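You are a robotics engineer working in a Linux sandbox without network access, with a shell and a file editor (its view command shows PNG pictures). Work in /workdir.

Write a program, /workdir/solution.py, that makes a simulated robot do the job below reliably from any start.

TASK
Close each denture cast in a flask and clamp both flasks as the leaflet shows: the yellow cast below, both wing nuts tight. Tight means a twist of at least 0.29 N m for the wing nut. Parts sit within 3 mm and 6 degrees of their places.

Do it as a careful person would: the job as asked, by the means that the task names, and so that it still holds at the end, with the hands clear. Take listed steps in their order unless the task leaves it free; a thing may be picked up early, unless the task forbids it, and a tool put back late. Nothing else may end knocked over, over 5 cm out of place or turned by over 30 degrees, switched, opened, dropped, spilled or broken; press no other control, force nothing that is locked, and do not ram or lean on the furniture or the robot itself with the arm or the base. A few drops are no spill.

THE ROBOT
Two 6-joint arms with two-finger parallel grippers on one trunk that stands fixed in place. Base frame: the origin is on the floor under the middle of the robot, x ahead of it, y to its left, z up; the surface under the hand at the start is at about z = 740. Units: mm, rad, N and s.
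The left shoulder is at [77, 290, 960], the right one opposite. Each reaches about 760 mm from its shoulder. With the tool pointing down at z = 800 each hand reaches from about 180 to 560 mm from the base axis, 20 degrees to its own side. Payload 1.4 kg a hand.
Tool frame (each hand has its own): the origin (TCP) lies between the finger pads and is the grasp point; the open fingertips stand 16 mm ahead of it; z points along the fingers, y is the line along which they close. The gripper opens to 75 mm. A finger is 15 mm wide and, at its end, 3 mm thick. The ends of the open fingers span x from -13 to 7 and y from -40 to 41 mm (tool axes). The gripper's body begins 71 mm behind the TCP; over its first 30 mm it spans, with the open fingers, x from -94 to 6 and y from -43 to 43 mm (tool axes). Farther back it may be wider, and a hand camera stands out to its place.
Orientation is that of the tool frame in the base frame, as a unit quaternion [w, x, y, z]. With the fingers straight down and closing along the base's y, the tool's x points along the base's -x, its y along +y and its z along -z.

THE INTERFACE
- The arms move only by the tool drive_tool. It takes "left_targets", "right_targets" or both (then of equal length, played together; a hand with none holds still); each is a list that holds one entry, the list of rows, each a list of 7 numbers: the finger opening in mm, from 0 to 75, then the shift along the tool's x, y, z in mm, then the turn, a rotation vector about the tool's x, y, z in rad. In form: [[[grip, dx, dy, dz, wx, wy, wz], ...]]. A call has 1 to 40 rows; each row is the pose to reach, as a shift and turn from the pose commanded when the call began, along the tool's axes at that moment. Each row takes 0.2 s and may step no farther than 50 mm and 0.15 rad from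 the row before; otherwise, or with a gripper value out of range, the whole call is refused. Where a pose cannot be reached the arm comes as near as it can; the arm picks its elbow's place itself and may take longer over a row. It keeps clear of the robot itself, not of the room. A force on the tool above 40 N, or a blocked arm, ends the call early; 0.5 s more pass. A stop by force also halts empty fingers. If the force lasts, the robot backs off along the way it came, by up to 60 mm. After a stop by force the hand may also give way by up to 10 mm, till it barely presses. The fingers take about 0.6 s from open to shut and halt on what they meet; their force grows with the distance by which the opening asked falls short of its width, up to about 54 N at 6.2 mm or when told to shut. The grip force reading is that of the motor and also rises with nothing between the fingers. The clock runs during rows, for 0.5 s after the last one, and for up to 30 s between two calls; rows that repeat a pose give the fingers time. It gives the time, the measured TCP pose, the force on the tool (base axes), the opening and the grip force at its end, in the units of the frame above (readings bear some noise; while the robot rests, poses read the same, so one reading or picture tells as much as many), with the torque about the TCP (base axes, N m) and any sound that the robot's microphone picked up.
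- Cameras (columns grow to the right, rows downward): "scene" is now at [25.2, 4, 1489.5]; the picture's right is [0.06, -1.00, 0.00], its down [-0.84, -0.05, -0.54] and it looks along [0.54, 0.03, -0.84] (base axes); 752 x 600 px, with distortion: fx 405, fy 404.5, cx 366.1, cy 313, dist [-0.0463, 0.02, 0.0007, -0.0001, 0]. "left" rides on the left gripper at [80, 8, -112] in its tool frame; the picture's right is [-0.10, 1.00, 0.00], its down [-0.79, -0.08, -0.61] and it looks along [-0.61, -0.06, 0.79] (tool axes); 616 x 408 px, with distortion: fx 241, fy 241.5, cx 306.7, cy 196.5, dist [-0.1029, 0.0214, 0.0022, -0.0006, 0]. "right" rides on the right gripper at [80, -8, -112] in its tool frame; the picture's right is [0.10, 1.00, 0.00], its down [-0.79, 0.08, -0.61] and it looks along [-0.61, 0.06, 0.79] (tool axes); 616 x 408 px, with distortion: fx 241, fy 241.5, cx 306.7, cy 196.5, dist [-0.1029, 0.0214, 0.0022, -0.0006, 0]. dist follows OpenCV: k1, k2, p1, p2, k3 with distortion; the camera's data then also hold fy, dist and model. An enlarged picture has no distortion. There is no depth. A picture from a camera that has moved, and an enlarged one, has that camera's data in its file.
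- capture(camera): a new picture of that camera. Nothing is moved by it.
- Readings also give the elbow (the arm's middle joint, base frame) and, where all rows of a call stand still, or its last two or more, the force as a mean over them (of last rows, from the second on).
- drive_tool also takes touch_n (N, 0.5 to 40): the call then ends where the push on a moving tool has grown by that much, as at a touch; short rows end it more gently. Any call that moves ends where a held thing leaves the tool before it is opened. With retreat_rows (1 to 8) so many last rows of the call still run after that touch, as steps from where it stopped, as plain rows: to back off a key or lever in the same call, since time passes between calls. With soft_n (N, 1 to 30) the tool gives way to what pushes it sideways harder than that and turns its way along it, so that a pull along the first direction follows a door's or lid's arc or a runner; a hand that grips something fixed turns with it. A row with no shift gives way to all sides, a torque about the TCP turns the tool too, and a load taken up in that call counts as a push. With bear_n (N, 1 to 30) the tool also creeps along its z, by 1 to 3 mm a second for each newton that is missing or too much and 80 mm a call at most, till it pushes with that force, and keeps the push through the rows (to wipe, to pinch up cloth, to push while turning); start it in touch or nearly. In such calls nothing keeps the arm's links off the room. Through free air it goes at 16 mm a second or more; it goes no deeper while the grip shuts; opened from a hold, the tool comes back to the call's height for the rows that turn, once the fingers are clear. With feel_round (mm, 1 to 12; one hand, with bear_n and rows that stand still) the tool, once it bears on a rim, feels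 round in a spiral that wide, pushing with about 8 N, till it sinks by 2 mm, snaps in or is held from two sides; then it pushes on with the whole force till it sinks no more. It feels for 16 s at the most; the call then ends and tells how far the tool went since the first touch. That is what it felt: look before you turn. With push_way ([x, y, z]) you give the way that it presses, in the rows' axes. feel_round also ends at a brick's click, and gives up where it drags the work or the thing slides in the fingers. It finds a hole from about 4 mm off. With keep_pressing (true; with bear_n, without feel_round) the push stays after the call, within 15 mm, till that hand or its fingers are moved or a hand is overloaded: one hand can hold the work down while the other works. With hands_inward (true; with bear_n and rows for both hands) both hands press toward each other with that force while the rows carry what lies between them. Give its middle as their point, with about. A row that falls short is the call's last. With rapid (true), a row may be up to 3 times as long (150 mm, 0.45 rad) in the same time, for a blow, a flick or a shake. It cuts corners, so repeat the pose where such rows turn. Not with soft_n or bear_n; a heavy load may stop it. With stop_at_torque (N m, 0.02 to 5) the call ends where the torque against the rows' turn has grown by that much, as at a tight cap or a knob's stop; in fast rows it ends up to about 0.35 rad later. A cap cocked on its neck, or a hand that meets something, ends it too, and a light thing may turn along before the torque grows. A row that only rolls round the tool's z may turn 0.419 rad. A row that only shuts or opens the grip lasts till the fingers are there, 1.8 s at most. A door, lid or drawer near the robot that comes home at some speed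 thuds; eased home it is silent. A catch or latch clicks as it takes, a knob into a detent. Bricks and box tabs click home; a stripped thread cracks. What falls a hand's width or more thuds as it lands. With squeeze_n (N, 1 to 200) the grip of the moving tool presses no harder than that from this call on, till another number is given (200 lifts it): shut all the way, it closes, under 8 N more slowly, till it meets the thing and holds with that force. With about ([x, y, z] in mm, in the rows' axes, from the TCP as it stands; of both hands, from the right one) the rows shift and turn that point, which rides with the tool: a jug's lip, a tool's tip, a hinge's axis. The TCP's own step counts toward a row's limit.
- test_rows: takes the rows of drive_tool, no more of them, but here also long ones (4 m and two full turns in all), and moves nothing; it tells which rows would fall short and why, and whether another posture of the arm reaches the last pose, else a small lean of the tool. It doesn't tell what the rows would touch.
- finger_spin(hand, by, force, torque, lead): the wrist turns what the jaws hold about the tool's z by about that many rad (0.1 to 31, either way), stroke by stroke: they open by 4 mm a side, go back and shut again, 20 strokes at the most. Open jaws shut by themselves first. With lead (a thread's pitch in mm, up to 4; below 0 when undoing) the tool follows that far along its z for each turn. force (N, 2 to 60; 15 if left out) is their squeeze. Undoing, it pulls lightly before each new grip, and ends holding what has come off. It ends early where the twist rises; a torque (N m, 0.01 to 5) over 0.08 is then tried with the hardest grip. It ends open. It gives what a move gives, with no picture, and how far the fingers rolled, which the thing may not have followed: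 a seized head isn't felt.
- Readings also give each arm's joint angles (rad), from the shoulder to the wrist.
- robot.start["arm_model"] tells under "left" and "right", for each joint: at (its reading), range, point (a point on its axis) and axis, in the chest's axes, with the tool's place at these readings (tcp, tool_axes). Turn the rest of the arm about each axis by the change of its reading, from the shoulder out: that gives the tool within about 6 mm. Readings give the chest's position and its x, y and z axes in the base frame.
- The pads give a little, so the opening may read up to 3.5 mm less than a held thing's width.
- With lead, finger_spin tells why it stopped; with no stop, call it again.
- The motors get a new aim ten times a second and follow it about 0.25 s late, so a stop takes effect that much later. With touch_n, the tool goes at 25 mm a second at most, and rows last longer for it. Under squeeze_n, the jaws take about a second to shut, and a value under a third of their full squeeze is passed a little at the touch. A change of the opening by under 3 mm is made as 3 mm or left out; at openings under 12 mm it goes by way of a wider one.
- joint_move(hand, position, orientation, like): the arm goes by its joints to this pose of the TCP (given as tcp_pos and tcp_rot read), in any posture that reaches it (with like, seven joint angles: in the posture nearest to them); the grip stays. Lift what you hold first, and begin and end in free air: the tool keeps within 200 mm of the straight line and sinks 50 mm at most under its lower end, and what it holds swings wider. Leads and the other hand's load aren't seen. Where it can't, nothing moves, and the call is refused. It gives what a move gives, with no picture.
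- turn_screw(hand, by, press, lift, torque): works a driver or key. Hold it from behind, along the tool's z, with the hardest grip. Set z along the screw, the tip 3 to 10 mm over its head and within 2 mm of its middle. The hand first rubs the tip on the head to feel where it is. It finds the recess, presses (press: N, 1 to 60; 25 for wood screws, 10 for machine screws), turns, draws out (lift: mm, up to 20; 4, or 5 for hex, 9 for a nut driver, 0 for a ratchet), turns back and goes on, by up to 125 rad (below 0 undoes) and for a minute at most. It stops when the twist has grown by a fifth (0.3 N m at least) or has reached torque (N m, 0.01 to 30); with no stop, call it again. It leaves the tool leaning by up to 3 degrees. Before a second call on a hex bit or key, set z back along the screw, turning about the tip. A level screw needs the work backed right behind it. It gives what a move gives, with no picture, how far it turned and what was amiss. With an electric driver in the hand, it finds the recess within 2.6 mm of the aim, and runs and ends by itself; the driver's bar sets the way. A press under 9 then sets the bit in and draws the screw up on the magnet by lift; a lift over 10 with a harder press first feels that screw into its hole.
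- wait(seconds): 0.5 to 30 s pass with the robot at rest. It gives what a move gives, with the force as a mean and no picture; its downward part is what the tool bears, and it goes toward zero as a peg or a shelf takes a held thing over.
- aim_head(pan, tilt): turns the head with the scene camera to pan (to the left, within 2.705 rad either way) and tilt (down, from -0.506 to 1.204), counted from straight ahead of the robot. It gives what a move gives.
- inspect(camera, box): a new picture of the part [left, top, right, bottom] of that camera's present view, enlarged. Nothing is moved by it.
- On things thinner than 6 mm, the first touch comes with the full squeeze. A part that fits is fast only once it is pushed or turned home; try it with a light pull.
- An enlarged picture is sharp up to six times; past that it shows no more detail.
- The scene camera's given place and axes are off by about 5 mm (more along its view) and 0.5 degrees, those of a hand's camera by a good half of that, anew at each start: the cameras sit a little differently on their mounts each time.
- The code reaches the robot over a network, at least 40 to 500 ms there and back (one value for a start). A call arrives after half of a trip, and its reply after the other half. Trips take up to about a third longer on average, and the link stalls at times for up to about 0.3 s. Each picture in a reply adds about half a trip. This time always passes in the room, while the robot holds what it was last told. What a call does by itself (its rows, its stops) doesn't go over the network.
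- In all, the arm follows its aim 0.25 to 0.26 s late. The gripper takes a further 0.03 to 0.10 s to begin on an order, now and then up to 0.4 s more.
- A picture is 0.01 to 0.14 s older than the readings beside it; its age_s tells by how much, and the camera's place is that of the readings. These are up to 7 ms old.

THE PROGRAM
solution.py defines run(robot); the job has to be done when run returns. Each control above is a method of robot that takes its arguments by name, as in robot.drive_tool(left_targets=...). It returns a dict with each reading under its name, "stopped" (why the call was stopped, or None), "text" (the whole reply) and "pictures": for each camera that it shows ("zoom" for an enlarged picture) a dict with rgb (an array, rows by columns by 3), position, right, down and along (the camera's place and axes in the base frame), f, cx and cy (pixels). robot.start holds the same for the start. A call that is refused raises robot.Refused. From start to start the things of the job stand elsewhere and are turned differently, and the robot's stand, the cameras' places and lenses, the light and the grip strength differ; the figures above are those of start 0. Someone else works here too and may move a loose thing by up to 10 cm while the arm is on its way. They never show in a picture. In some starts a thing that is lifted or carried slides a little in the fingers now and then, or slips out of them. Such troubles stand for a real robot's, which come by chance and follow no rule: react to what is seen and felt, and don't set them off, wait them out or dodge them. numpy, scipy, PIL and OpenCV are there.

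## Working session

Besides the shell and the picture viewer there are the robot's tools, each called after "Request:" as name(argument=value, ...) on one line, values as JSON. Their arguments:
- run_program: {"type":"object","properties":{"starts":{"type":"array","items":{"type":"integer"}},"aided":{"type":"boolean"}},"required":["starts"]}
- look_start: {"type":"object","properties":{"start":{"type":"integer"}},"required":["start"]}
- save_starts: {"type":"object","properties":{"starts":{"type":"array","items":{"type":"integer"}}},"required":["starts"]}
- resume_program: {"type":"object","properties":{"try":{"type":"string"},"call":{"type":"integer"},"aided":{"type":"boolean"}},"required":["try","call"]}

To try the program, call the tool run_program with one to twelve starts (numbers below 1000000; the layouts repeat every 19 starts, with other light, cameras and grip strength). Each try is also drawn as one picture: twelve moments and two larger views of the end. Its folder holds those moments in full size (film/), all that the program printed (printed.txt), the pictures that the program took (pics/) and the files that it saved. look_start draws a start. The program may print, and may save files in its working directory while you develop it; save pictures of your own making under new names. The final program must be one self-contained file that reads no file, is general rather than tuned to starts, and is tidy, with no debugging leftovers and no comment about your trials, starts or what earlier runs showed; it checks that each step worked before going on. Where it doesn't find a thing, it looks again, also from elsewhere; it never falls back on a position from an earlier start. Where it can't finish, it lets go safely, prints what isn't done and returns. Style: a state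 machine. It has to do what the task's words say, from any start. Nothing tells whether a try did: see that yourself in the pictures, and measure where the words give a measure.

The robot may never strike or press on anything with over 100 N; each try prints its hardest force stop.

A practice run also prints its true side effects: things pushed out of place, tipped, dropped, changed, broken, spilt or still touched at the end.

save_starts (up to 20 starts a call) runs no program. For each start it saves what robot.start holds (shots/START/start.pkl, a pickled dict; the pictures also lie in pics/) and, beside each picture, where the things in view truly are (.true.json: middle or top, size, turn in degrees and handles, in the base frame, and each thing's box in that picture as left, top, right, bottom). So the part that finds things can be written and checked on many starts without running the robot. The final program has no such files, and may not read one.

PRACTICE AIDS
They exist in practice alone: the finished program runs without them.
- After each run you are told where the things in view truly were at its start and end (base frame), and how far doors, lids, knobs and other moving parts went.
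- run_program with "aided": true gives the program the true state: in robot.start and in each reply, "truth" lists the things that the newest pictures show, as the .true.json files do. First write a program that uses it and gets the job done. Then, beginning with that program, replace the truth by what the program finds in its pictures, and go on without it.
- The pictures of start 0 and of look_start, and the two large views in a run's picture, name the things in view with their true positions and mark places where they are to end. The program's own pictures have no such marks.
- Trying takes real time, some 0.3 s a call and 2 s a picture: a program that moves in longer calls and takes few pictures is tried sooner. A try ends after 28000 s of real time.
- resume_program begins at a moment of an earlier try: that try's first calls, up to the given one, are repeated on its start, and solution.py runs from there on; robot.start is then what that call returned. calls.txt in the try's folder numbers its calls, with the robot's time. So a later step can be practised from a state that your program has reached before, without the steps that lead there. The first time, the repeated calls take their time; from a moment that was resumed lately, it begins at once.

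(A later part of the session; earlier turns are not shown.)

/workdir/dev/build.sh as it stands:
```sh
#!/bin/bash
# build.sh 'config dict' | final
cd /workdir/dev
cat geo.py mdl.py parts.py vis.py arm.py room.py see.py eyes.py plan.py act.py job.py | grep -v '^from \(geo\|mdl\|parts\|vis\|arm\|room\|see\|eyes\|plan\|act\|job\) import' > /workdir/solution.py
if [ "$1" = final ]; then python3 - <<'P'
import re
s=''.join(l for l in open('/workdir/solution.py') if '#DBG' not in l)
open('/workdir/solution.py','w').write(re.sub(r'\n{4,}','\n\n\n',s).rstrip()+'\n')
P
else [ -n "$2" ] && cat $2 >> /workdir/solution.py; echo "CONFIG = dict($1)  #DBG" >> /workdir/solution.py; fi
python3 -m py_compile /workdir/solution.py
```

```bash
cd /workdir/dev; cat arm.py room.py
```

```text
from vis import *
# ---------------------------------------------------------------- arms

DOWN = np.diag([-1.0, 1.0, -1.0])
WRIST_TO_TCP = np.array([44.0, 0.0, 166.3])
LOWEST = np.array([-2.3, -1.3, 0.45, -1.535, -1.535, -2.058])
HIGHEST = np.array([2.3, 2.05, 3.05, 1.535, 1.535, 2.058])
STIFFNESS = np.array([80.0, 80.0, 80.0, 10.0, 10.0, 10.0])
FRICTION = np.array([7.5, 27.0, 19.0, 19.0, 20.0, 16.0]) / 1000
PRELOAD = np.array([5.0, 0.0, 0.0, 8.0, 8.0, 7.0]) / 1000
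SCATTER = np.array([1.8, 3.5, 3.0, 3.0, 2.0, 2.0]) / 1000
WEIGHT = {'bottom': 5.4, 'ring': 2.9, 'lid': 4.0, 'yellow cast': 1.2, 'blue cast': 1.2, 'plate': 5.5, 'yoke': 3.5}
# Spreads of an arm's errors: its joints' zeros, its base, its tool, and what changes with posture.
ARM_ERRORS = np.array([0.022] * 6 + [4.5] * 3 + [0.012] * 3 + [1.0] * 3 + [0.004] * 3 + [1.3, 1.3, 0.8] + [0.003] * 3)


def links(side, q):
    """Where shoulder, elbow, forearm's end and wrist are, and the tool's pose."""
    swing, pitch = rot_z(q[0]), rot_y(q[1] + q[2] + q[3] - math.pi)
    shoulder = np.array([60.0, 300.0 * side, 960.0]) + 20 * swing[:, 0]
    elbow = shoulder + swing @ rot_y(q[1]) @ (0, 0, 264)
    forearm = elbow + swing @ rot_y(q[1] + q[2] - math.pi / 2) @ (245, 0, 60)
    wrist = forearm - 74 * swing @ pitch[:, 2]
    R = swing @ pitch @ rot_x(q[4]) @ rot_z(q[5]) @ DOWN
    return np.array([shoulder, elbow, forearm, wrist]), pose(R, wrist + R @ WRIST_TO_TCP)


def forward(side, q):
    return links(side, q)[1]


def inverse(side, T):
    """The joint angles for a tool pose, or None if it is too far."""
    x, y, z = T[:3, 3] - T[:3, :3] @ WRIST_TO_TCP - (60, 300 * side, 960)
    swing = math.atan2(y, x)
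    M = rot_z(-swing) @ T[:3, :3] @ DOWN
    pitch = math.atan2(M[0, 2], M[2, 2])
    r, z = math.hypot(x, y) - 20 + 74 * math.sin(pitch), z + 74 * math.cos(pitch)
    upper, lower = 264, math.hypot(245, 60)
    cosine = (r * r + z * z - upper ** 2 - lower ** 2) / (2 * upper * lower)
    if abs(cosine) > 1:
        return None
    bend = math.acos(cosine)
    lean = math.atan2(r, z) - math.atan2(lower * math.sin(bend), upper + lower * cosine)
    elbow = bend + math.atan2(60, 245)
    return np.array([swing, lean, elbow, wrap(pitch + math.pi - lean - elbow), math.asin(np.clip(-M[1, 2], -1, 1)),
                     math.atan2(M[1, 0], M[1, 1])])


def jacobian(side, q):
    T = forward(side, q)
    return np.column_stack([gap(forward(side, q + step), T) for step in 1e-5 * np.eye(6)]) / 1e-5


def leeway(q):
    """How far the joints are from their limits, with room left to overcome friction."""
    return -9.0 if q is None else float((np.minimum(q - LOWEST, HIGHEST - q) - FRICTION).min())


def stretch(q):
    """From 0 for a bent elbow to 1 for one so straight that it can't be steered well."""
    return min(max(1.0 - q[2], 0) / 0.35, 1.0)


class Arm:
    """An arm's readings, what is known of its errors and friction, and what it holds."""

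    def __init__(self, name, start):
        self.name, self.side = name, 1 if name == 'left' else -1
        self.errors, self.doubt = np.zeros(len(ARM_ERRORS)), np.diag(ARM_ERRORS ** 2)
        self.q = None
        self.read(start)
        self.aim, self.adrift, self.grip = self.q.copy(), True, 75.0
        self.mount = inv(forward(self.side, self.q)) @ stated_pose(start['pictures'][name])
        self.friction, self.sag, self.load_sag = FRICTION.copy(), np.zeros(6), np.zeros(6)
        self.held, self.hold = None, None

    def read(self, reply):
        angles = reply[self.name + '_joint angles']
        q = np.array([-self.side * angles[0], angles[1], angles[3], angles[4],
                      self.side * (angles[5] - math.pi / 2), self.side * angles[6]])
        J = jacobian(self.side, q)[:3]
        miss = reply[self.name + '_tcp_pos'] - forward(self.side, q)[:3, 3]
        q += J.T @ np.linalg.solve(J @ J.T + 2e4 * np.eye(3), miss)
        if self.q is not None:
            travel = norm(q - self.q)
            keep = np.ones(len(ARM_ERRORS))
            keep[18:] = math.exp(-travel / 1.5 - 0.05 * min(travel / 0.01, 1))
            self.errors *= keep
            self.doubt = self.doubt * np.outer(keep, keep) + np.diag((1 - keep ** 2) * ARM_ERRORS ** 2)
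        self.q, self.opening = q, reply[self.name + '_opening']
        self.force = np.array(reply[self.name + '_ft_force'])
        self.torque = np.array(reply[self.name + '_wrist_torque'])

    def frames(self, errors):
        base = shift(60, 300 * self.side, 960)
        return nudged(base, errors[6:12]) @ inv(base), nudged(np.eye(4), errors[12:18])

    def tool(self, q=None, errors=None):
        """Where the tool truly is at these readings."""
        errors = self.errors if errors is None else errors
        base, tip = self.frames(errors)
        return nudged(base @ forward(self.side, (self.q if q is None else q) + errors[:6]) @ tip, errors[18:])

    def joints(self, T):
        """The readings at which the tool truly has this pose, or None."""
        base, tip = self.frames(self.errors)
        q = inverse(self.side, inv(base) @ nudged(T, -self.errors[18:]) @ inv(tip))
        return None if q is None else q - self.errors[:6]

    def nearest(self, T):
        """Readings for a pose, with the fingers tipped outward as little as the reach demands; or None."""
        axis = np.cross(self.outward(T[:3, 3]), UP)
        tipped = (self.joints(nudged(T, np.r_[0, 0, 0, rad(pitch) * axis])) for pitch in np.arange(0, 12, 0.5))
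        return next((q for q in tipped if q is not None and q[3] < HIGHEST[3] - 0.03 and q[2] > LOWEST[2] + 0.2), None)

    def outward(self, point):
        return unit((point - np.array([60, 300 * self.side, 0])) * (1, 1, 0))

    def camera(self, q=None):
        """The hand camera's pose, its covariance, and how it depends on the arm's errors."""
        T = self.tool(q) @ self.mount
        J = np.column_stack([gap(self.tool(q, self.errors + step) @ self.mount, T) / step.sum()
                             for step in np.diag(0.01 * ARM_ERRORS)])
        return T, J @ self.doubt @ J.T, J

    def learn(self, T, covariance):
        """Takes in the camera's pose as fitted to a picture, with camera() as the prior."""
        _, before, J = self.camera()
        gain = self.doubt @ J.T @ np.linalg.inv(before)
        for _ in range(2):
            self.errors += gain @ gap(T, self.tool() @ self.mount)
        self.doubt -= gain @ (before - covariance) @ gain.T

    def motion(self, point, q=None):
        """How a point that rides with the tool shifts, and how the tool turns, with each joint."""
        q = self.q if q is None else q
        J = jacobian(self.side, q + self.errors[:6])
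        J[:3] += np.cross(J[3:].T, point - self.tool(q)[:3, 3]).T
        return J

    def strain(self, force, point, q=None):
        """How far the commands must lead the joints for the tool to exert a force."""
        return self.motion(point, q)[:3].T @ force / 1000 / STIFFNESS

    def neutral(self, q):
        """The command that holds the arm and its load at these readings."""
        if not self.held:
            return q + self.sag
        middle = apply(self.tool(q) @ self.hold, self.held.shape.middle)
        return q + self.sag + self.load_sag + self.strain(WEIGHT.get(self.held.kind, 0) * UP, middle, q)

    def aims(self, path):
        """The commands that make the joints follow a path of readings in spite of friction."""
        steps = np.diff(np.vstack([self.q, path]), axis=0)
        return np.array([self.neutral(q) for q in path]) + self.friction * np.sign(steps) * (abs(steps) > 1e-5)

    def adapt(self, start, path):
        """Learns sag and friction from where a free move has ended."""
        before = np.vstack([start, path])[-4:][0]
        way = np.sign(path[-1] - before) * (abs(path[-1] - before) > 0.002)
        miss = np.clip(path[-1] - self.q, -0.015, 0.015)
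        sag = self.load_sag if self.held else self.sag
        sag[:] = np.clip(sag + 0.35 * miss * abs(way), -0.06, 0.06)
        self.friction = np.clip(self.friction + 0.2 * miss * way, 0.5 * FRICTION, 1.6 * FRICTION)


class Stopped(Exception):
    """A move ended early."""


class Drive:
    """Sends joint paths to the robot as rows."""

    def __init__(self, robot):
        self.robot = robot
        self.arms = [Arm(name, robot.start) for name in ('left', 'right')]
        for arm in self.arms:
            self.anchor(arm)

    def note(self, reply):
        for arm in self.arms:
            arm.read(reply)
        return reply

    def anchor(self, arm):
        """Makes the commanded pose known, by commanding the pose that the arm has."""
        arm.aim = np.clip(arm.neutral(arm.q), LOWEST, HIGHEST)
        T = forward(arm.side, arm.aim)
        try:
            self.note(self.robot.joint_move(hand=arm.name, position=T[:3, 3].tolist(),
                                            orientation=np.roll(Rotation.from_matrix(T[:3, :3]).as_quat(), 1).tolist()))
            arm.adrift = False
        except self.robot.Refused:
            log('ANCHOR REFUSED')  #DBG
            arm.adrift = True

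    def send(self, aims, **options):
        """Plays the commands {arm: joint angles}, one a row, or more rows where a step is too long.

        Returns whether the robot took them all as they were.
        """
        arms = list(aims)
        count = max(len(aims[arm]) for arm in arms)
        last, steps = np.array([arm.aim for arm in arms]), []
        for k in range(count):
            goal = np.clip([aims[arm][min(k, len(aims[arm]) - 1)] for arm in arms], LOWEST, HIGHEST)
            gaps = np.array([gap(forward(arm.side, a), forward(arm.side, b)) for arm, a, b in zip(arms, goal, last)])
            length = max(norm(gaps[:, :3], axis=1).max() / 44, norm(gaps[:, 3:], axis=1).max() / 0.12)
            n = 1 + int(length / (3 if options.get('rapid') else 1))
            steps += list(np.linspace(last, goal, n + 1)[1:])
            last = goal
        while steps:
            origins = [inv(forward(arm.side, arm.aim)) for arm in arms]
            rows = []
            while steps and len(rows) < 40 and not (rows and norm(np.array(rows[-1])[:, 4:], axis=1).max() > 1.8):
                last = steps.pop(0)
                rows.append([[float(arm.grip), *gap(origin @ forward(arm.side, q), np.eye(4)).tolist()]
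                             for arm, origin, q in zip(arms, origins, last)])
            targets = {arm.name + '_targets': [[row[k] for row in rows]] for k, arm in enumerate(arms)}
            reply = self.note(self.robot.drive_tool(**targets, **options))
            DBG['reply'] = reply  #DBG
            short = 'out of reach' in reply['text']
            for arm, q in zip(arms, last):
                arm.aim = q
                if reply['stopped'] or short or arm.adrift:
                    self.anchor(arm)
            if reply['stopped'] or short and steps:
                raise Stopped(reply['stopped'] or 'the arm fell short')
        return not short

    def follow(self, paths, free=True, **options):
        """Moves the arms along {arm: readings, one a row} and rests them there."""
        aims, starts = {}, {arm: arm.q for arm in paths}
        for arm, path in paths.items():
            moving = arm.aims(path)
            aims[arm] = np.vstack([moving, moving[-1], arm.neutral(path[-1]) + PRELOAD])
            still = abs(path - arm.q).max(0) < 4e-4
            aims[arm][:, still] = arm.aim[still]
        as_planned = self.send(aims, **options)
        for arm, path in paths.items():
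            log(f'  f {arm.name[0]} n{len(path)}', (arm.q - path[-1]) * 1000, 'mm', gap(arm.tool(), arm.tool(path[-1]))[:3], arm.held and arm.held.kind, arm.force)  #DBG
            if free and as_planned:
                arm.adapt(starts[arm], path)

    def grip(self, arms, opening, squeeze=200):
        for arm in arms:
            arm.grip = opening
        self.send({arm: [arm.aim] for arm in arms}, squeeze_n=squeeze)

    def relax(self, arms):
        self.send({arm: [arm.neutral(arm.q)] for arm in arms})


def eased(length, stride):
    """Shares of a way, one a row, that start and end gently."""
    count = int(length / stride + 2 * min(math.sqrt(length / stride), 1.5)) + 1
    speed = np.minimum(np.minimum(np.arange(1, count + 1), np.arange(count, 0, -1)), 3.0)
    return np.cumsum(speed) / speed.sum()


def swing(arm, start, goal):
    """A path that is straight in the joints."""
    a, b = forward(arm.side, start), forward(arm.side, goal)
    step = gap(b, a)
    length = max(norm(step[:3]) / (28 if arm.held else 40), norm(step[3:]) / 0.11, abs(goal - start).max() / 0.11)
    return start + np.outer(eased(length, 1), goal - start)


def reached(arm, poses, start=None):
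    """The path through some tool poses, as far as the arm reaches."""
    path = [arm.q if start is None else start]
    for q in map(arm.nearest, poses):
        path.append(path[-1] if q is None else np.clip(q, LOWEST, HIGHEST))
    return np.array(path[1:])


def straight(arm, T, stride=15.0):
    """A path that is straight for the tool."""
    start = arm.tool()
    step = gap(T, start)
    return reached(arm, [nudged(start, share * step) for share in eased(norm(step[:3]) + 200 * norm(step[3:]), stride)])


def correction(q, J, miss, weights):
    """The step of as few joints as pays that removes a miss; J tells what each joint does to it."""
    scatter = SCATTER + 0.015 * stretch(q) * np.eye(6)[2]
    best, least = np.zeros(6), norm(weights @ miss) ** 2 - 1
    for choice in itertools.product((False, True), repeat=6):
        chosen = np.flatnonzero(choice)
        if len(chosen):
            A = weights @ J[:, chosen]
            step = np.linalg.solve(A.T @ A + 100 * np.eye(len(chosen)), A.T @ weights @ miss)
            cost = norm(weights @ miss - A @ step) ** 2 + norm(A * scatter[chosen]) ** 2
            if cost < least:
                best, least = np.zeros(6), cost
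                best[chosen] = step
    return best


from arm import *
# ---------------------------------------------------------------- room to move


def block(x0, x1, y0, y1, z0, z1):
    return [(x, y, z) for x in (x0, x1) for y in (y0, y1) for z in (z0, z1)]


FINGER_CORNERS = FINGERS[1].faces.reshape(-1, 3)
FINGER_TIP = Hull(FINGER_CORNERS[FINGER_CORNERS[:, 2] > -15])
FINGER_ROOT = Hull(np.vstack([FINGER_CORNERS[FINGER_CORNERS[:, 2] < -14], block(-90, 6, 0, 24, -71, -62)]))
HOUSING = [Hull(block(-94, 6, -43, 43, -101, -64)),
           Hull(np.vstack([circle(32, z, -44, n=8) for z in (-100, -200)] + [block(-95, -73, -25, 25, -115, -100)]))]
CAMERAS = {side: [Hull(apply(pose(rot_y(-0.66), (80, 8 * side, -112)), block(-14, 14, -14, 14, -20, 6))),
                  Hull(block(-20, -10, -6, 6, -132, -118) + block(75, 85, 8 * side - 6, 8 * side + 6, -132, -118))]
           for side in (1, -1)}
LINK_RADIUS = 48.0
PALM = solid(Shape(), [outline(rectangle(52, 48), z) - (44, 0, 0) for z in (-100, -55)], BLACK).finish()
SHOULDER_PLATE = np.mgrid[110:153:14, -415:416:10, 870:895:12].reshape(3, -1).T.astype(float)


def hand_points(arm, T, opening):
    """Corners of the hand, to stand for it as an obstacle."""
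    finger = FINGERS[1].cloud[::3] + (0, opening / 2, 0)
    rest = [hull.corners for hull in HOUSING + CAMERAS[arm.side]]
    middles = [(corners[:, None] + corners).reshape(-1, 3) / 2 for corners in rest]
    return apply(T, np.vstack([finger, finger * (1, -1, 1)] + middles))


def finger_room(T, opening, cloud):
    """The distance from the fingertips to the nearest of the points."""
    local = apply(inv(T), cloud)
    local[:, 1] = abs(local[:, 1]) - opening / 2
    return FINGER_TIP.distance(local)


def hand_room(side, T, opening, cloud):
    """The distance from the hand above its fingertips to the points and to the table."""
    local = apply(inv(T), cloud)
    local = local[norm(local - (-20, 0, -100), axis=1) < 190]
    hulls = HOUSING + CAMERAS[side]
    room = min(hull.distance(local) for hull in hulls)
    corners = np.vstack([hull.corners for hull in hulls] + [block(-90, 6, -opening / 2 - 24, opening / 2 + 24, -71, -62)])
    local[:, 1] = abs(local[:, 1]) - opening / 2
    return min(room, FINGER_ROOT.distance(local) + 3, apply(T, corners)[:, 2].min() - TABLE)


def link_room(side, q, cloud):
    """The distance from the forearm and the wrist to the points."""
    (_, elbow, forearm, wrist), _ = links(side, q)
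    outward = rot_z(q[0]) @ rot_y(q[1] + q[2] + q[3] - math.pi)[:, 0]
    cloud = cloud[cloud[:, 2] > min(forearm[2], wrist[2], wrist[2] + 45 * outward[2]) - LINK_RADIUS - 40]
    room = 60.0
    for a, b in ((elbow, forearm), (forearm, wrist), (wrist, wrist + 45 * outward)):
        along = np.clip((cloud - a) @ (b - a) / ((b - a) @ (b - a)), 0, 1)
        room = min(room, norm(cloud - a - along[:, None] * (b - a), axis=1).min(initial=999) - LINK_RADIUS)
    return room


def travel_room(arm, q, cloud):
    """The distance from the arm, and from what it holds, to the points and to the table."""
    T = arm.tool(q)
    cloud = cloud[(cloud[:, 2] > TABLE + 60) | (abs(cloud - T[:3, 3]).max(1) < (220 if T[2, 3] < TABLE + 170 else 0))]
    tips = apply(T, block(-6, 6, -arm.grip / 2 - 3, arm.grip / 2 + 3, 15, 16))
    opening = max(arm.grip, arm.opening)
    room = min(finger_room(T, opening, cloud), hand_room(arm.side, T, opening, cloud),
               link_room(arm.side, q, cloud), tips[:, 2].min() - TABLE)
    if arm.held:
        carried, hull = T @ arm.hold, arm.held.shape.hull
        room = min(room, hull.distance(apply(inv(carried), cloud)), apply(carried, hull.corners)[:, 2].min() - TABLE)
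    return room


# ---------------------------------------------------------------- grasps


class Grasp:
    """A tool pose in a part's frame, with the part's width there and the opening to come and go with.

    The closing fingers may turn the part; closed is the tool's pose after that.
    """

    def __init__(self, spot, heading, pitch, width, play, cost=0.0, fit_to_place=True, turn=0.0):
        R = rot_z(heading) @ rot_y(-pitch) @ DOWN
        lowest = (FINGER_TIP.corners * (1, 0, 1) @ R[2]).min()
        self.T = pose(R, (*(spot[:2] - 10 * R[:2, 2]), spot[2] - lowest))
        self.closed, self.depth = pose(rot_z(-turn)) @ self.T, spot[2]
        self.width, self.opening = width, min(width + 2 * play, 75.0)
        self.pitch, self.cost = pitch, cost + 2.5 * abs(pitch)
        self.fit_to_place = fit_to_place and abs(pitch) < rad(25)


def pinches(kind):
    """Where a part can be pinched: fingertip spot, closing direction, width, play, cost, fitness for placing."""
    across, along = math.pi / 2, 0.0
    if kind in ('ring', 'bottom'):
        wall, z = (3.9, 17.0) if kind == 'ring' else (7.1, 14.5)
        for a, b in zip(FLASK, np.roll(FLASK, -1, 0)):
            length, way = norm(b - a), unit(b - a)
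            inward = np.array([-way[1], way[0]])
            for offset in [] if length < 20 else [0] if length < 60 else [0, -10, 10, -20, 20]:
                spot = (a + b) / 2 + offset * way + wall / 2 * inward
                yield (*spot, z), math.atan2(inward[1], inward[0]), wall, 8, 0.4 * (length < 30) + abs(offset) / 50, True
    elif kind == 'lid':
        yield (0, 0, 2), along, 14, 7.5, 0, True
        for sign in (1, -1):
            yield (38.4 * sign, 7, 2), along, 18.7, 8, 1, False
            yield (18 * sign, 28.4, 2), across, 24.8, 8, 1, False
    elif kind in ('plate', 'yoke'):
        for x in (0, -12, 12, -25, 25, -45, 45):
            yield (x, 0, 1.5), across, 48 if kind == 'plate' else 26, 10, abs(x) / 25, abs(x) < 20
    elif kind.endswith('cast'):
        yield (0, 13, 14.5), along, 61, 7, 0, True
        yield (0, -4.5, 14), across, 48, 9, 1.5, False
    elif kind == 'spring':
        for heading in np.arange(12) * math.pi / 12:
            yield (0, 0, 11), heading, 20.6, 10, 0, True
            yield (0, 0, 18), heading, 20.6, 10, 0.5, False
    elif kind == 'nut':
        yield (0, 0, 3), across, 20, 10, 0, True
        yield (0, 0, 13), along, 47.4, 9, 1, False
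        for sign in (1, -1):
            yield (17 * sign, 0, 11), across, 4, 10, 0.7, False


SPRING_ON_ITS_SIDE = ((-65, -1), (-90, -13), (90, 6), (65, 8))


def all_grasps(kind):
    for spot, closing, width, play, cost, fit in pinches(kind):
        for heading in (closing - math.pi / 2, closing + math.pi / 2):
            for pitch in np.radians([0, -10, 10, -20, 20, -30, 30, -38, 38, 44, 50, 55, 58]):
                yield Grasp(np.array(spot, float), heading, pitch, width, play, cost, fit and (kind != 'nut' or not pitch))
    if kind == 'spring':
        for heading, (pitch, z) in itertools.product(np.radians(range(0, 360, 15)), SPRING_ON_ITS_SIDE):
            yield Grasp(np.array([0.0, 0, z]), heading, rad(pitch), 20.6, 10, 0, False)
    if kind == 'nut':
        for heading, askew, (pitch, z) in itertools.product((0, math.pi), np.radians([17, -17, 35, -35, 52, -52]),
                                                            ((rad(44), 3), (rad(50), 3), (rad(52), 5), (rad(54), 7.6))):
            turn = askew - np.clip(askew, -rad(18), rad(18))
            yield Grasp(np.array([0.0, 0, z]), heading + askew, pitch, 20, 10 + 15 * abs(turn), 1.5 + 2 * abs(turn), False, turn)


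def grasps_of(kind):
    cloud = SHAPES[kind].cloud
    fitting = [grasp for grasp in all_grasps(kind)
               if finger_room(grasp.T, grasp.opening, cloud[cloud[:, 2] > grasp.depth - 0.5]) > 1
               and (abs(grasp.pitch) > rad(60) or hand_room(1, shift(z=TABLE) @ grasp.T, grasp.opening, cloud + TABLE * UP) > 3)]
    return sorted(fitting, key=lambda grasp: grasp.cost)


GRASPS = {kind: grasps_of(kind) for kind in SHAPES if kind != 'clamp'}
```

```bash
cd /workdir/dev; cat eyes.py; cat ../lg.sh ../st.py
```

```text
from see import *
# ---------------------------------------------------------------- what is known, and how it is kept true

# The leaflet's steps: the part, the height of its seat, and how far above that its guide begins.
STEPS = [('bottom', 13.7, 4), ('yellow cast', 19.7, 7), ('ring', 35.6, 5), ('lid', 62.3, 5),
         ('bottom', 72.8, 0), ('blue cast', 78.8, 7), ('ring', 94.7, 5), ('lid', 121.4, 5),
         ('plate', 131.9, 63.9), ('spring', 141.7, 54.1), ('spring', 141.7, 54.1), ('yoke', 171.7, 24.1),
         ('nut', 192.6, 3.2), ('nut', 192.6, 3.2)]


class Bench:
    """The table: the clamp with what rides on it, the loose parts, and the room between them."""

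    def __init__(self):
        self.clamp, self.loose = None, []
        self.free, self.tall = None, np.empty((0, 3))

    @property
    def stack(self):
        return [self.clamp, *self.clamp.riders] if self.clamp else []

    @property
    def bodies(self):
        return self.stack + self.loose

    def cloud(self, *without):
        return np.vstack([SHOULDER_PLATE, self.tall] + [body.cloud for body in self.bodies if body not in without])

    def missing(self):
        kinds = ['clamp'] + [kind for kind, _, _ in STEPS]
        for body in self.bodies:
            kinds.remove(body.kind)
        return kinds

    def add(self, bodies):
        for body in bodies:
            if body.kind == 'clamp':
                self.clamp = body
            else:
                self.loose.append(body)


def track(view, body, scene, spread):
    """Follows a body that may have shifted on the table; false if the view shows that it is gone."""
    pairs, before = [(view, one) for one in [body, *body.riders]], body.T
    if support(pairs, scene)[1] < 10:
        return True
    info = information((spread, spread, *ON_TABLE, spread))
    sweep(pairs, body, info, scene, int(150 * spread))
    refine(pairs, {body: (body.T, information((spread, spread, 2, 0.1, 0.1, spread)))}, scene, (3, 2))
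    share, _ = support(pairs, scene)
    step = gap(body.T, before) * (1, 1, 0, 0, 0, 1)
    body.move(nudged(before, step) if share > 0.45 else before)
    return share > 0.45


class Eyes:
    """Takes pictures, and corrects the bench and the arms by them."""

    def __init__(self, robot, bench):
        self.robot, self.bench = robot, bench
        self.lenses = dict(robot.start['pictures'])
        self.head, self.head_error = robot.start['head pan, tilt'], np.eye(4)

    def whole(self, name, camera):
        return View(self.robot.capture(camera=name)['pictures'][name], camera)

    def enlarged(self, name, camera, points, margin=10):
        lens = self.lenses[name]
        local, size = apply(inv(camera.T), points), np.array(lens['rgb'].shape[1::-1])
        xy = np.clip(local[:, :2] / np.maximum(local[:, 2:], 10), -1.3, 1.3)
        square = (xy ** 2).sum(1, keepdims=True)
        k1, k2 = (0, 0) if lens.get('dist') is None else lens['dist'][:2]
        pixels = (lens['cx'], lens['cy']) + lens['f'] * xy * (1 + k1 * square + k2 * square ** 2)
        low = np.clip(pixels.min(0) - margin, 0, size - 70)
        high = np.clip(pixels.max(0) + margin, low + 70, size)
        box = [int(edge) for edge in (*low, *high)]
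        return View(self.robot.inspect(camera=name, box=box)['pictures']['zoom'], camera)

    def survey(self, turn=0.0):
        """Goes over the table with the head's camera; returns the spots where the colour of a missing part shows."""
        bench, stated = self.bench, stated_pose(self.lenses['scene'])
        if turn:
            self.robot.aim_head(pan=self.head[0] + turn, tilt=self.head[1])
            stated = stated_pose(self.robot.capture(camera='scene')['pictures']['scene'])
        camera = Frame(stated @ self.head_error)
        views = [self.enlarged('scene', camera, block(260, 800, y - 260, y + 260, TABLE, TABLE)) for y in (-500, -90, 320)]
        if turn:
            self.robot.aim_head(pan=self.head[0], tilt=self.head[1])
        if bench.clamp:
            view = best_view(views, bench.clamp.middle)
            if not any(track(view, bench.clamp, bench.bodies, spread) for spread in (5, 15, 40)) and not bench.clamp.riders:
                bench.clamp = None
        bench.loose = [part for part in bench.loose if track(best_view(views, part.middle), part, bench.bodies, 5)]
        bench.add(search(views, bench.missing(), bench.bodies))
        if bench.free is None and bench.bodies:
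            tidy_up(views, bench.bodies)
            self.head_error = inv(stated) @ camera.T
            bench.free, bench.tall = chart(views, bench.bodies)
        for view in views: shot('survey', view, bench.bodies)  #DBG
        log('survey missing', bench.missing())  #DBG
        return [xy for kind in dict.fromkeys(bench.missing()) for xy in candidates(from_above(views, bench.bodies), kind)[:2]]

    def hand(self, arm):
        """The hand's camera where the readings put it, with the hand's bodies as its riders."""
        tool = arm.tool()
        riders = [Body('finger', tool @ shift(y=sign * arm.opening / 2), FINGERS[sign]) for sign in FINGERS]
        riders.append(Body('palm', tool, PALM))
        if arm.held:
            arm.held.move(tool @ arm.hold)
            riders.append(arm.held)
        return Frame(tool @ arm.mount, riders)

    def calibrate(self, arm):
        """Finds how the camera sits on its hand, from the open fingers; false unless both fit well."""
        camera = self.hand(arm)
        fingers, camera.riders = camera.riders[:2], []
        view = self.enlarged(arm.name, camera, apply(arm.tool(), block(-8, 8, -45, 45, -25, 22)), 12)
        pairs, stated = [(view, finger) for finger in fingers], camera.T

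        def fit(step):
            camera.move(shift(*step * arm.tool()[:3, 2]) @ stated)
            sweep(pairs, camera, information((3, 3, 3, 0.2, 0.2, 0.2)), fingers, 4000)
            refine(pairs, {camera: (stated, information((2.5, 2.5, 2.5, 0.2, 0.2, 0.2)))}, fingers, (6, 4, 3))
            log('calibrate', step, deg(gap(inv(arm.tool()) @ camera.T, arm.mount)), support(pairs, fingers))  #DBG
            return min(support([pair], fingers)[0] for pair in pairs), True

        found = best_of(map(fit, (0, -6, 6, -12, 12)), [camera], 0.7, 0.45)
        shot('fingers', view, fingers)  #DBG
        arm.mount = inv(arm.tool()) @ camera.T
        return bool(found)

    def locate(self, arm, view, bodies, loose=()):
        """Fits a hand's camera to the bodies; those in loose may have shifted a little."""
        camera, (T, covariance, _) = view.camera, arm.camera()
        scene, pairs = self.bench.bodies + camera.riders, [(view, body) for body in bodies]

        def fit(widening):
            info = np.linalg.inv(covariance + widening * np.linalg.inv(information((1.5, 1.5, 1, 0.3, 0.3, 0.3))))
            sweep(pairs, camera, info, scene, 1200, 240)
            priors = {camera: (T, np.linalg.inv(widening * covariance))}
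            priors.update({body: (body.T, information((1.5, 1.5, *ON_TABLE, 1.5))) for body in loose})
            H = refine(pairs, priors, scene, (4, 3, 2), 300)
            share, seen = support(pairs, scene)
            log(f'  locate {arm.name[0]} w{widening} f{view.f:.0f} share {share:.2f} seen {seen:.0f}', deg(gap(camera.T, T)))  #DBG
            return share * (seen > 12), np.linalg.inv(H)[:6, :6] / widening

        remaining = best_of(map(fit, (1, 3, 9)), [camera, *loose], 0.42, 0.28) if bodies else None
        if remaining is not None:
            arm.learn(camera.T, remaining)
        return remaining is not None

    def follow(self, view, part):
        """Fits a part that is about to be taken; false if it is gone."""
        if lay_flat(part, 1.5):
            return track(view, part, self.bench.bodies + view.camera.riders, 4)
        found = self.fit_part(view, part, information(np.ones(6)), (2, 5, 8), 0.6, 0.42)
        lay_flat(part, 3)
        return found

    def look_around(self, arm, part=None):
        """Takes a hand's bearings from all it sees, follows a part that is not where it was, and looks for lost ones."""
        bench, view = self.bench, self.whole(arm.name, self.hand(arm))
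        near = [body for body in bench.bodies
                if norm(body.middle - view.T[:3, 3]) < 420 and view.shows(view.project(body.cloud[::20])).any()]
        found = self.locate(arm, view, near, [body for body in near if body in bench.loose])
        if part and not self.follow(view, part):
            found = False
            if part in bench.loose:
                bench.loose.remove(part)
        if bench.missing() and not any(rider.kind in SHAPES for rider in view.camera.riders):
            bench.add(search([view], bench.missing(), bench.bodies + view.camera.riders, fallen=True))
            log('sought', [(round(s, 2), b.kind, b.middle, round(math.degrees(tilt_of(b.T)))) for s, b in search.fits if b], 'missing', bench.missing())  #DBG
        shot('around', view, bench.bodies + view.camera.riders)  #DBG
        return found

    def look_at(self, arm, bodies, points):
        """Takes a hand's bearings from these bodies in a close view of the points."""
        view = self.enlarged(arm.name, self.hand(arm), points)
        found = self.locate(arm, view, bodies)
        shot('at', view, self.bench.bodies + view.camera.riders)  #DBG
        return view if found else None

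    def overlook(self, arm):
        """Takes a hand's bearings from how the head's camera shows its load over the clamp."""
        stack, hand, (T, covariance, _) = self.bench.stack, self.hand(arm), arm.camera()
        head = Frame(stated_pose(self.lenses['scene']) @ self.head_error)
        view = self.enlarged('scene', head, np.vstack([arm.held.cloud, stack[0].cloud]), 4)
        scene, seat, load = self.bench.bodies + hand.riders, [(view, body) for body in stack], [(view, arm.held)]
        priors = {hand: (T, np.linalg.inv(covariance)), head: (head.T, information((2, 2, 5, 0.15, 0.15, 0.3)))}
        sweep(seat, head, priors[head][1], scene)
        sweep(load, hand, priors[hand][1] / 4, scene)
        H = refine(seat + load, priors, scene, (4, 3, 2), 300)
        log('  overlook', deg(gap(hand.T, T)), support(seat, scene), support(load, scene)); shot('over', view, scene)  #DBG
        if min(support(seat, scene)[0], support(load, scene)[0]) < 0.2:
            return False
        arm.learn(hand.T, np.linalg.inv(H)[:6, :6])
        return True

    def fit_part(self, view, part, info, spreads, good, enough):
        """Fits a part within ever wider spreads of its pose; false if the view does not show it there."""
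        scene, pairs, before = self.bench.bodies + view.camera.riders, [(view, part)], part.T

        def fit(spread):
            sweep(pairs, part, info / spread ** 2, scene)
            refine(pairs, {part: (before, info / spread ** 2)}, scene, (4, 3, 2))
            share, seen = support(pairs, scene)
            log(f'  {"held" if part in view.camera.riders else "judge"} s{spread} share {share:.2f} seen {seen:.0f}', deg(gap(part.T, before)))  #DBG
            return share, True

        found = best_of(map(fit, spreads), [part], good, enough)
        shot('fit' if found else 'unfit', view, scene)  #DBG
        return bool(found)

    def feel_out(self, arm, view):
        """Fits the held part in its hand; false if the view does not show it there."""
        part, tool = arm.held, view.T @ inv(arm.mount)
        lever = np.cross(np.eye(3), tool[:3, 3] - part.T[:3, 3]).T
        at_tool = np.kron(np.eye(2), tool[:3, :3].T) @ np.block([[np.eye(3), lever], [np.zeros((3, 3)), np.eye(3)]])
        part.move(tool @ arm.hold)
        info = at_tool.T @ information((1.5, 0.7, 1.5, 1.2, 2, 1.2)) @ at_tool
        found = self.fit_part(view, part, info, (1, 2.5, 5), 0.42 if part.kind == 'spring' else 0.55, 0.34)
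        arm.hold = inv(tool) @ part.T
        return found


def shot(name, view, bodies):  #DBG
    import pickle  #DBG
    DBG['n'] += 1  #DBG
    log(f'  shot {DBG["n"]} {name}')  #DBG
    pickle.dump((cv2.imencode('.jpg', view.rgb.astype(np.uint8), [1, 95])[1], view.f, view.centre, view.T, [(b.kind, b.T, b.shape is FINGERS[1] or (b.kind == 'finger' and b.shape.middle[1] > 0)) for b in bodies], DBG.get('truth')), open(f's{DBG["n"]:03d}.pkl', 'wb'))  #DBG

def truth_near(p):  #DBG
    t = min(DBG.get('truth') or [], key=lambda t: norm(np.array(t.get('centre', (0, 0, 0))) - p), default=None)  #DBG
    return t and ('TRUE', t['name'], t['centre'], t['yaw'], t['tilt'], t['foot_top_z'])  #DBG
#!/bin/bash
# lg.sh run [pattern to drop]
grep -v "  shot\|locate . w1 f[0-9]* share 0.[5-9]\|held s1 share 0.[6-9]\|^.\{5,10\} clamp \|STATE choose${2:+\|$2}" /workdir/runs/$1/log.txt | sed 's/np.float64//g; s/array//g; s/robot time/t/; s/  */ /g; s/\[ /[/g' | cut -c1-190; tail -n 8 /workdir/runs/$1/printed.txt
import re,sys,glob,collections,numpy as np
R=collections.defaultdict(list)
for f in sorted(glob.glob(f'runs/{sys.argv[1]}_*/log.txt')):
    kind=None;st=None
    for l in open(f):
        m=re.search(r"MOVE \('([a-z ]+)'",l)
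        if m: kind=m[1]
        m=re.search(r"STATE (\w+)",l)
        if m: st=m[1]
        m=re.search(r"(held|judge) s(1|1.2) share ([\d.]+)",l)
        if m: R[(m[1],kind,st)].append(float(m[3]))
        m=re.search(r"locate . w1 f(\d+) share ([\d.]+)",l)
        if m: R[('locate'+('Z' if int(m[1])>300 else ''),kind,st)].append(float(m[2]))
for k in sorted(R,key=str): 
    if len(R[k])>3: print(*k,len(R[k]),np.percentile(R[k],[0,5,25,50,90]).round(2))
```

```bash
cd /workdir/dev; ./build.sh "cap=7000"; wc -l ../solution.py; du -sh ../runs; df -h /workdir | tail -1
```

```text
2667 ../solution.py
5.9G	../runs
/dev/vda        252G  7.6G   74G  10% /
```

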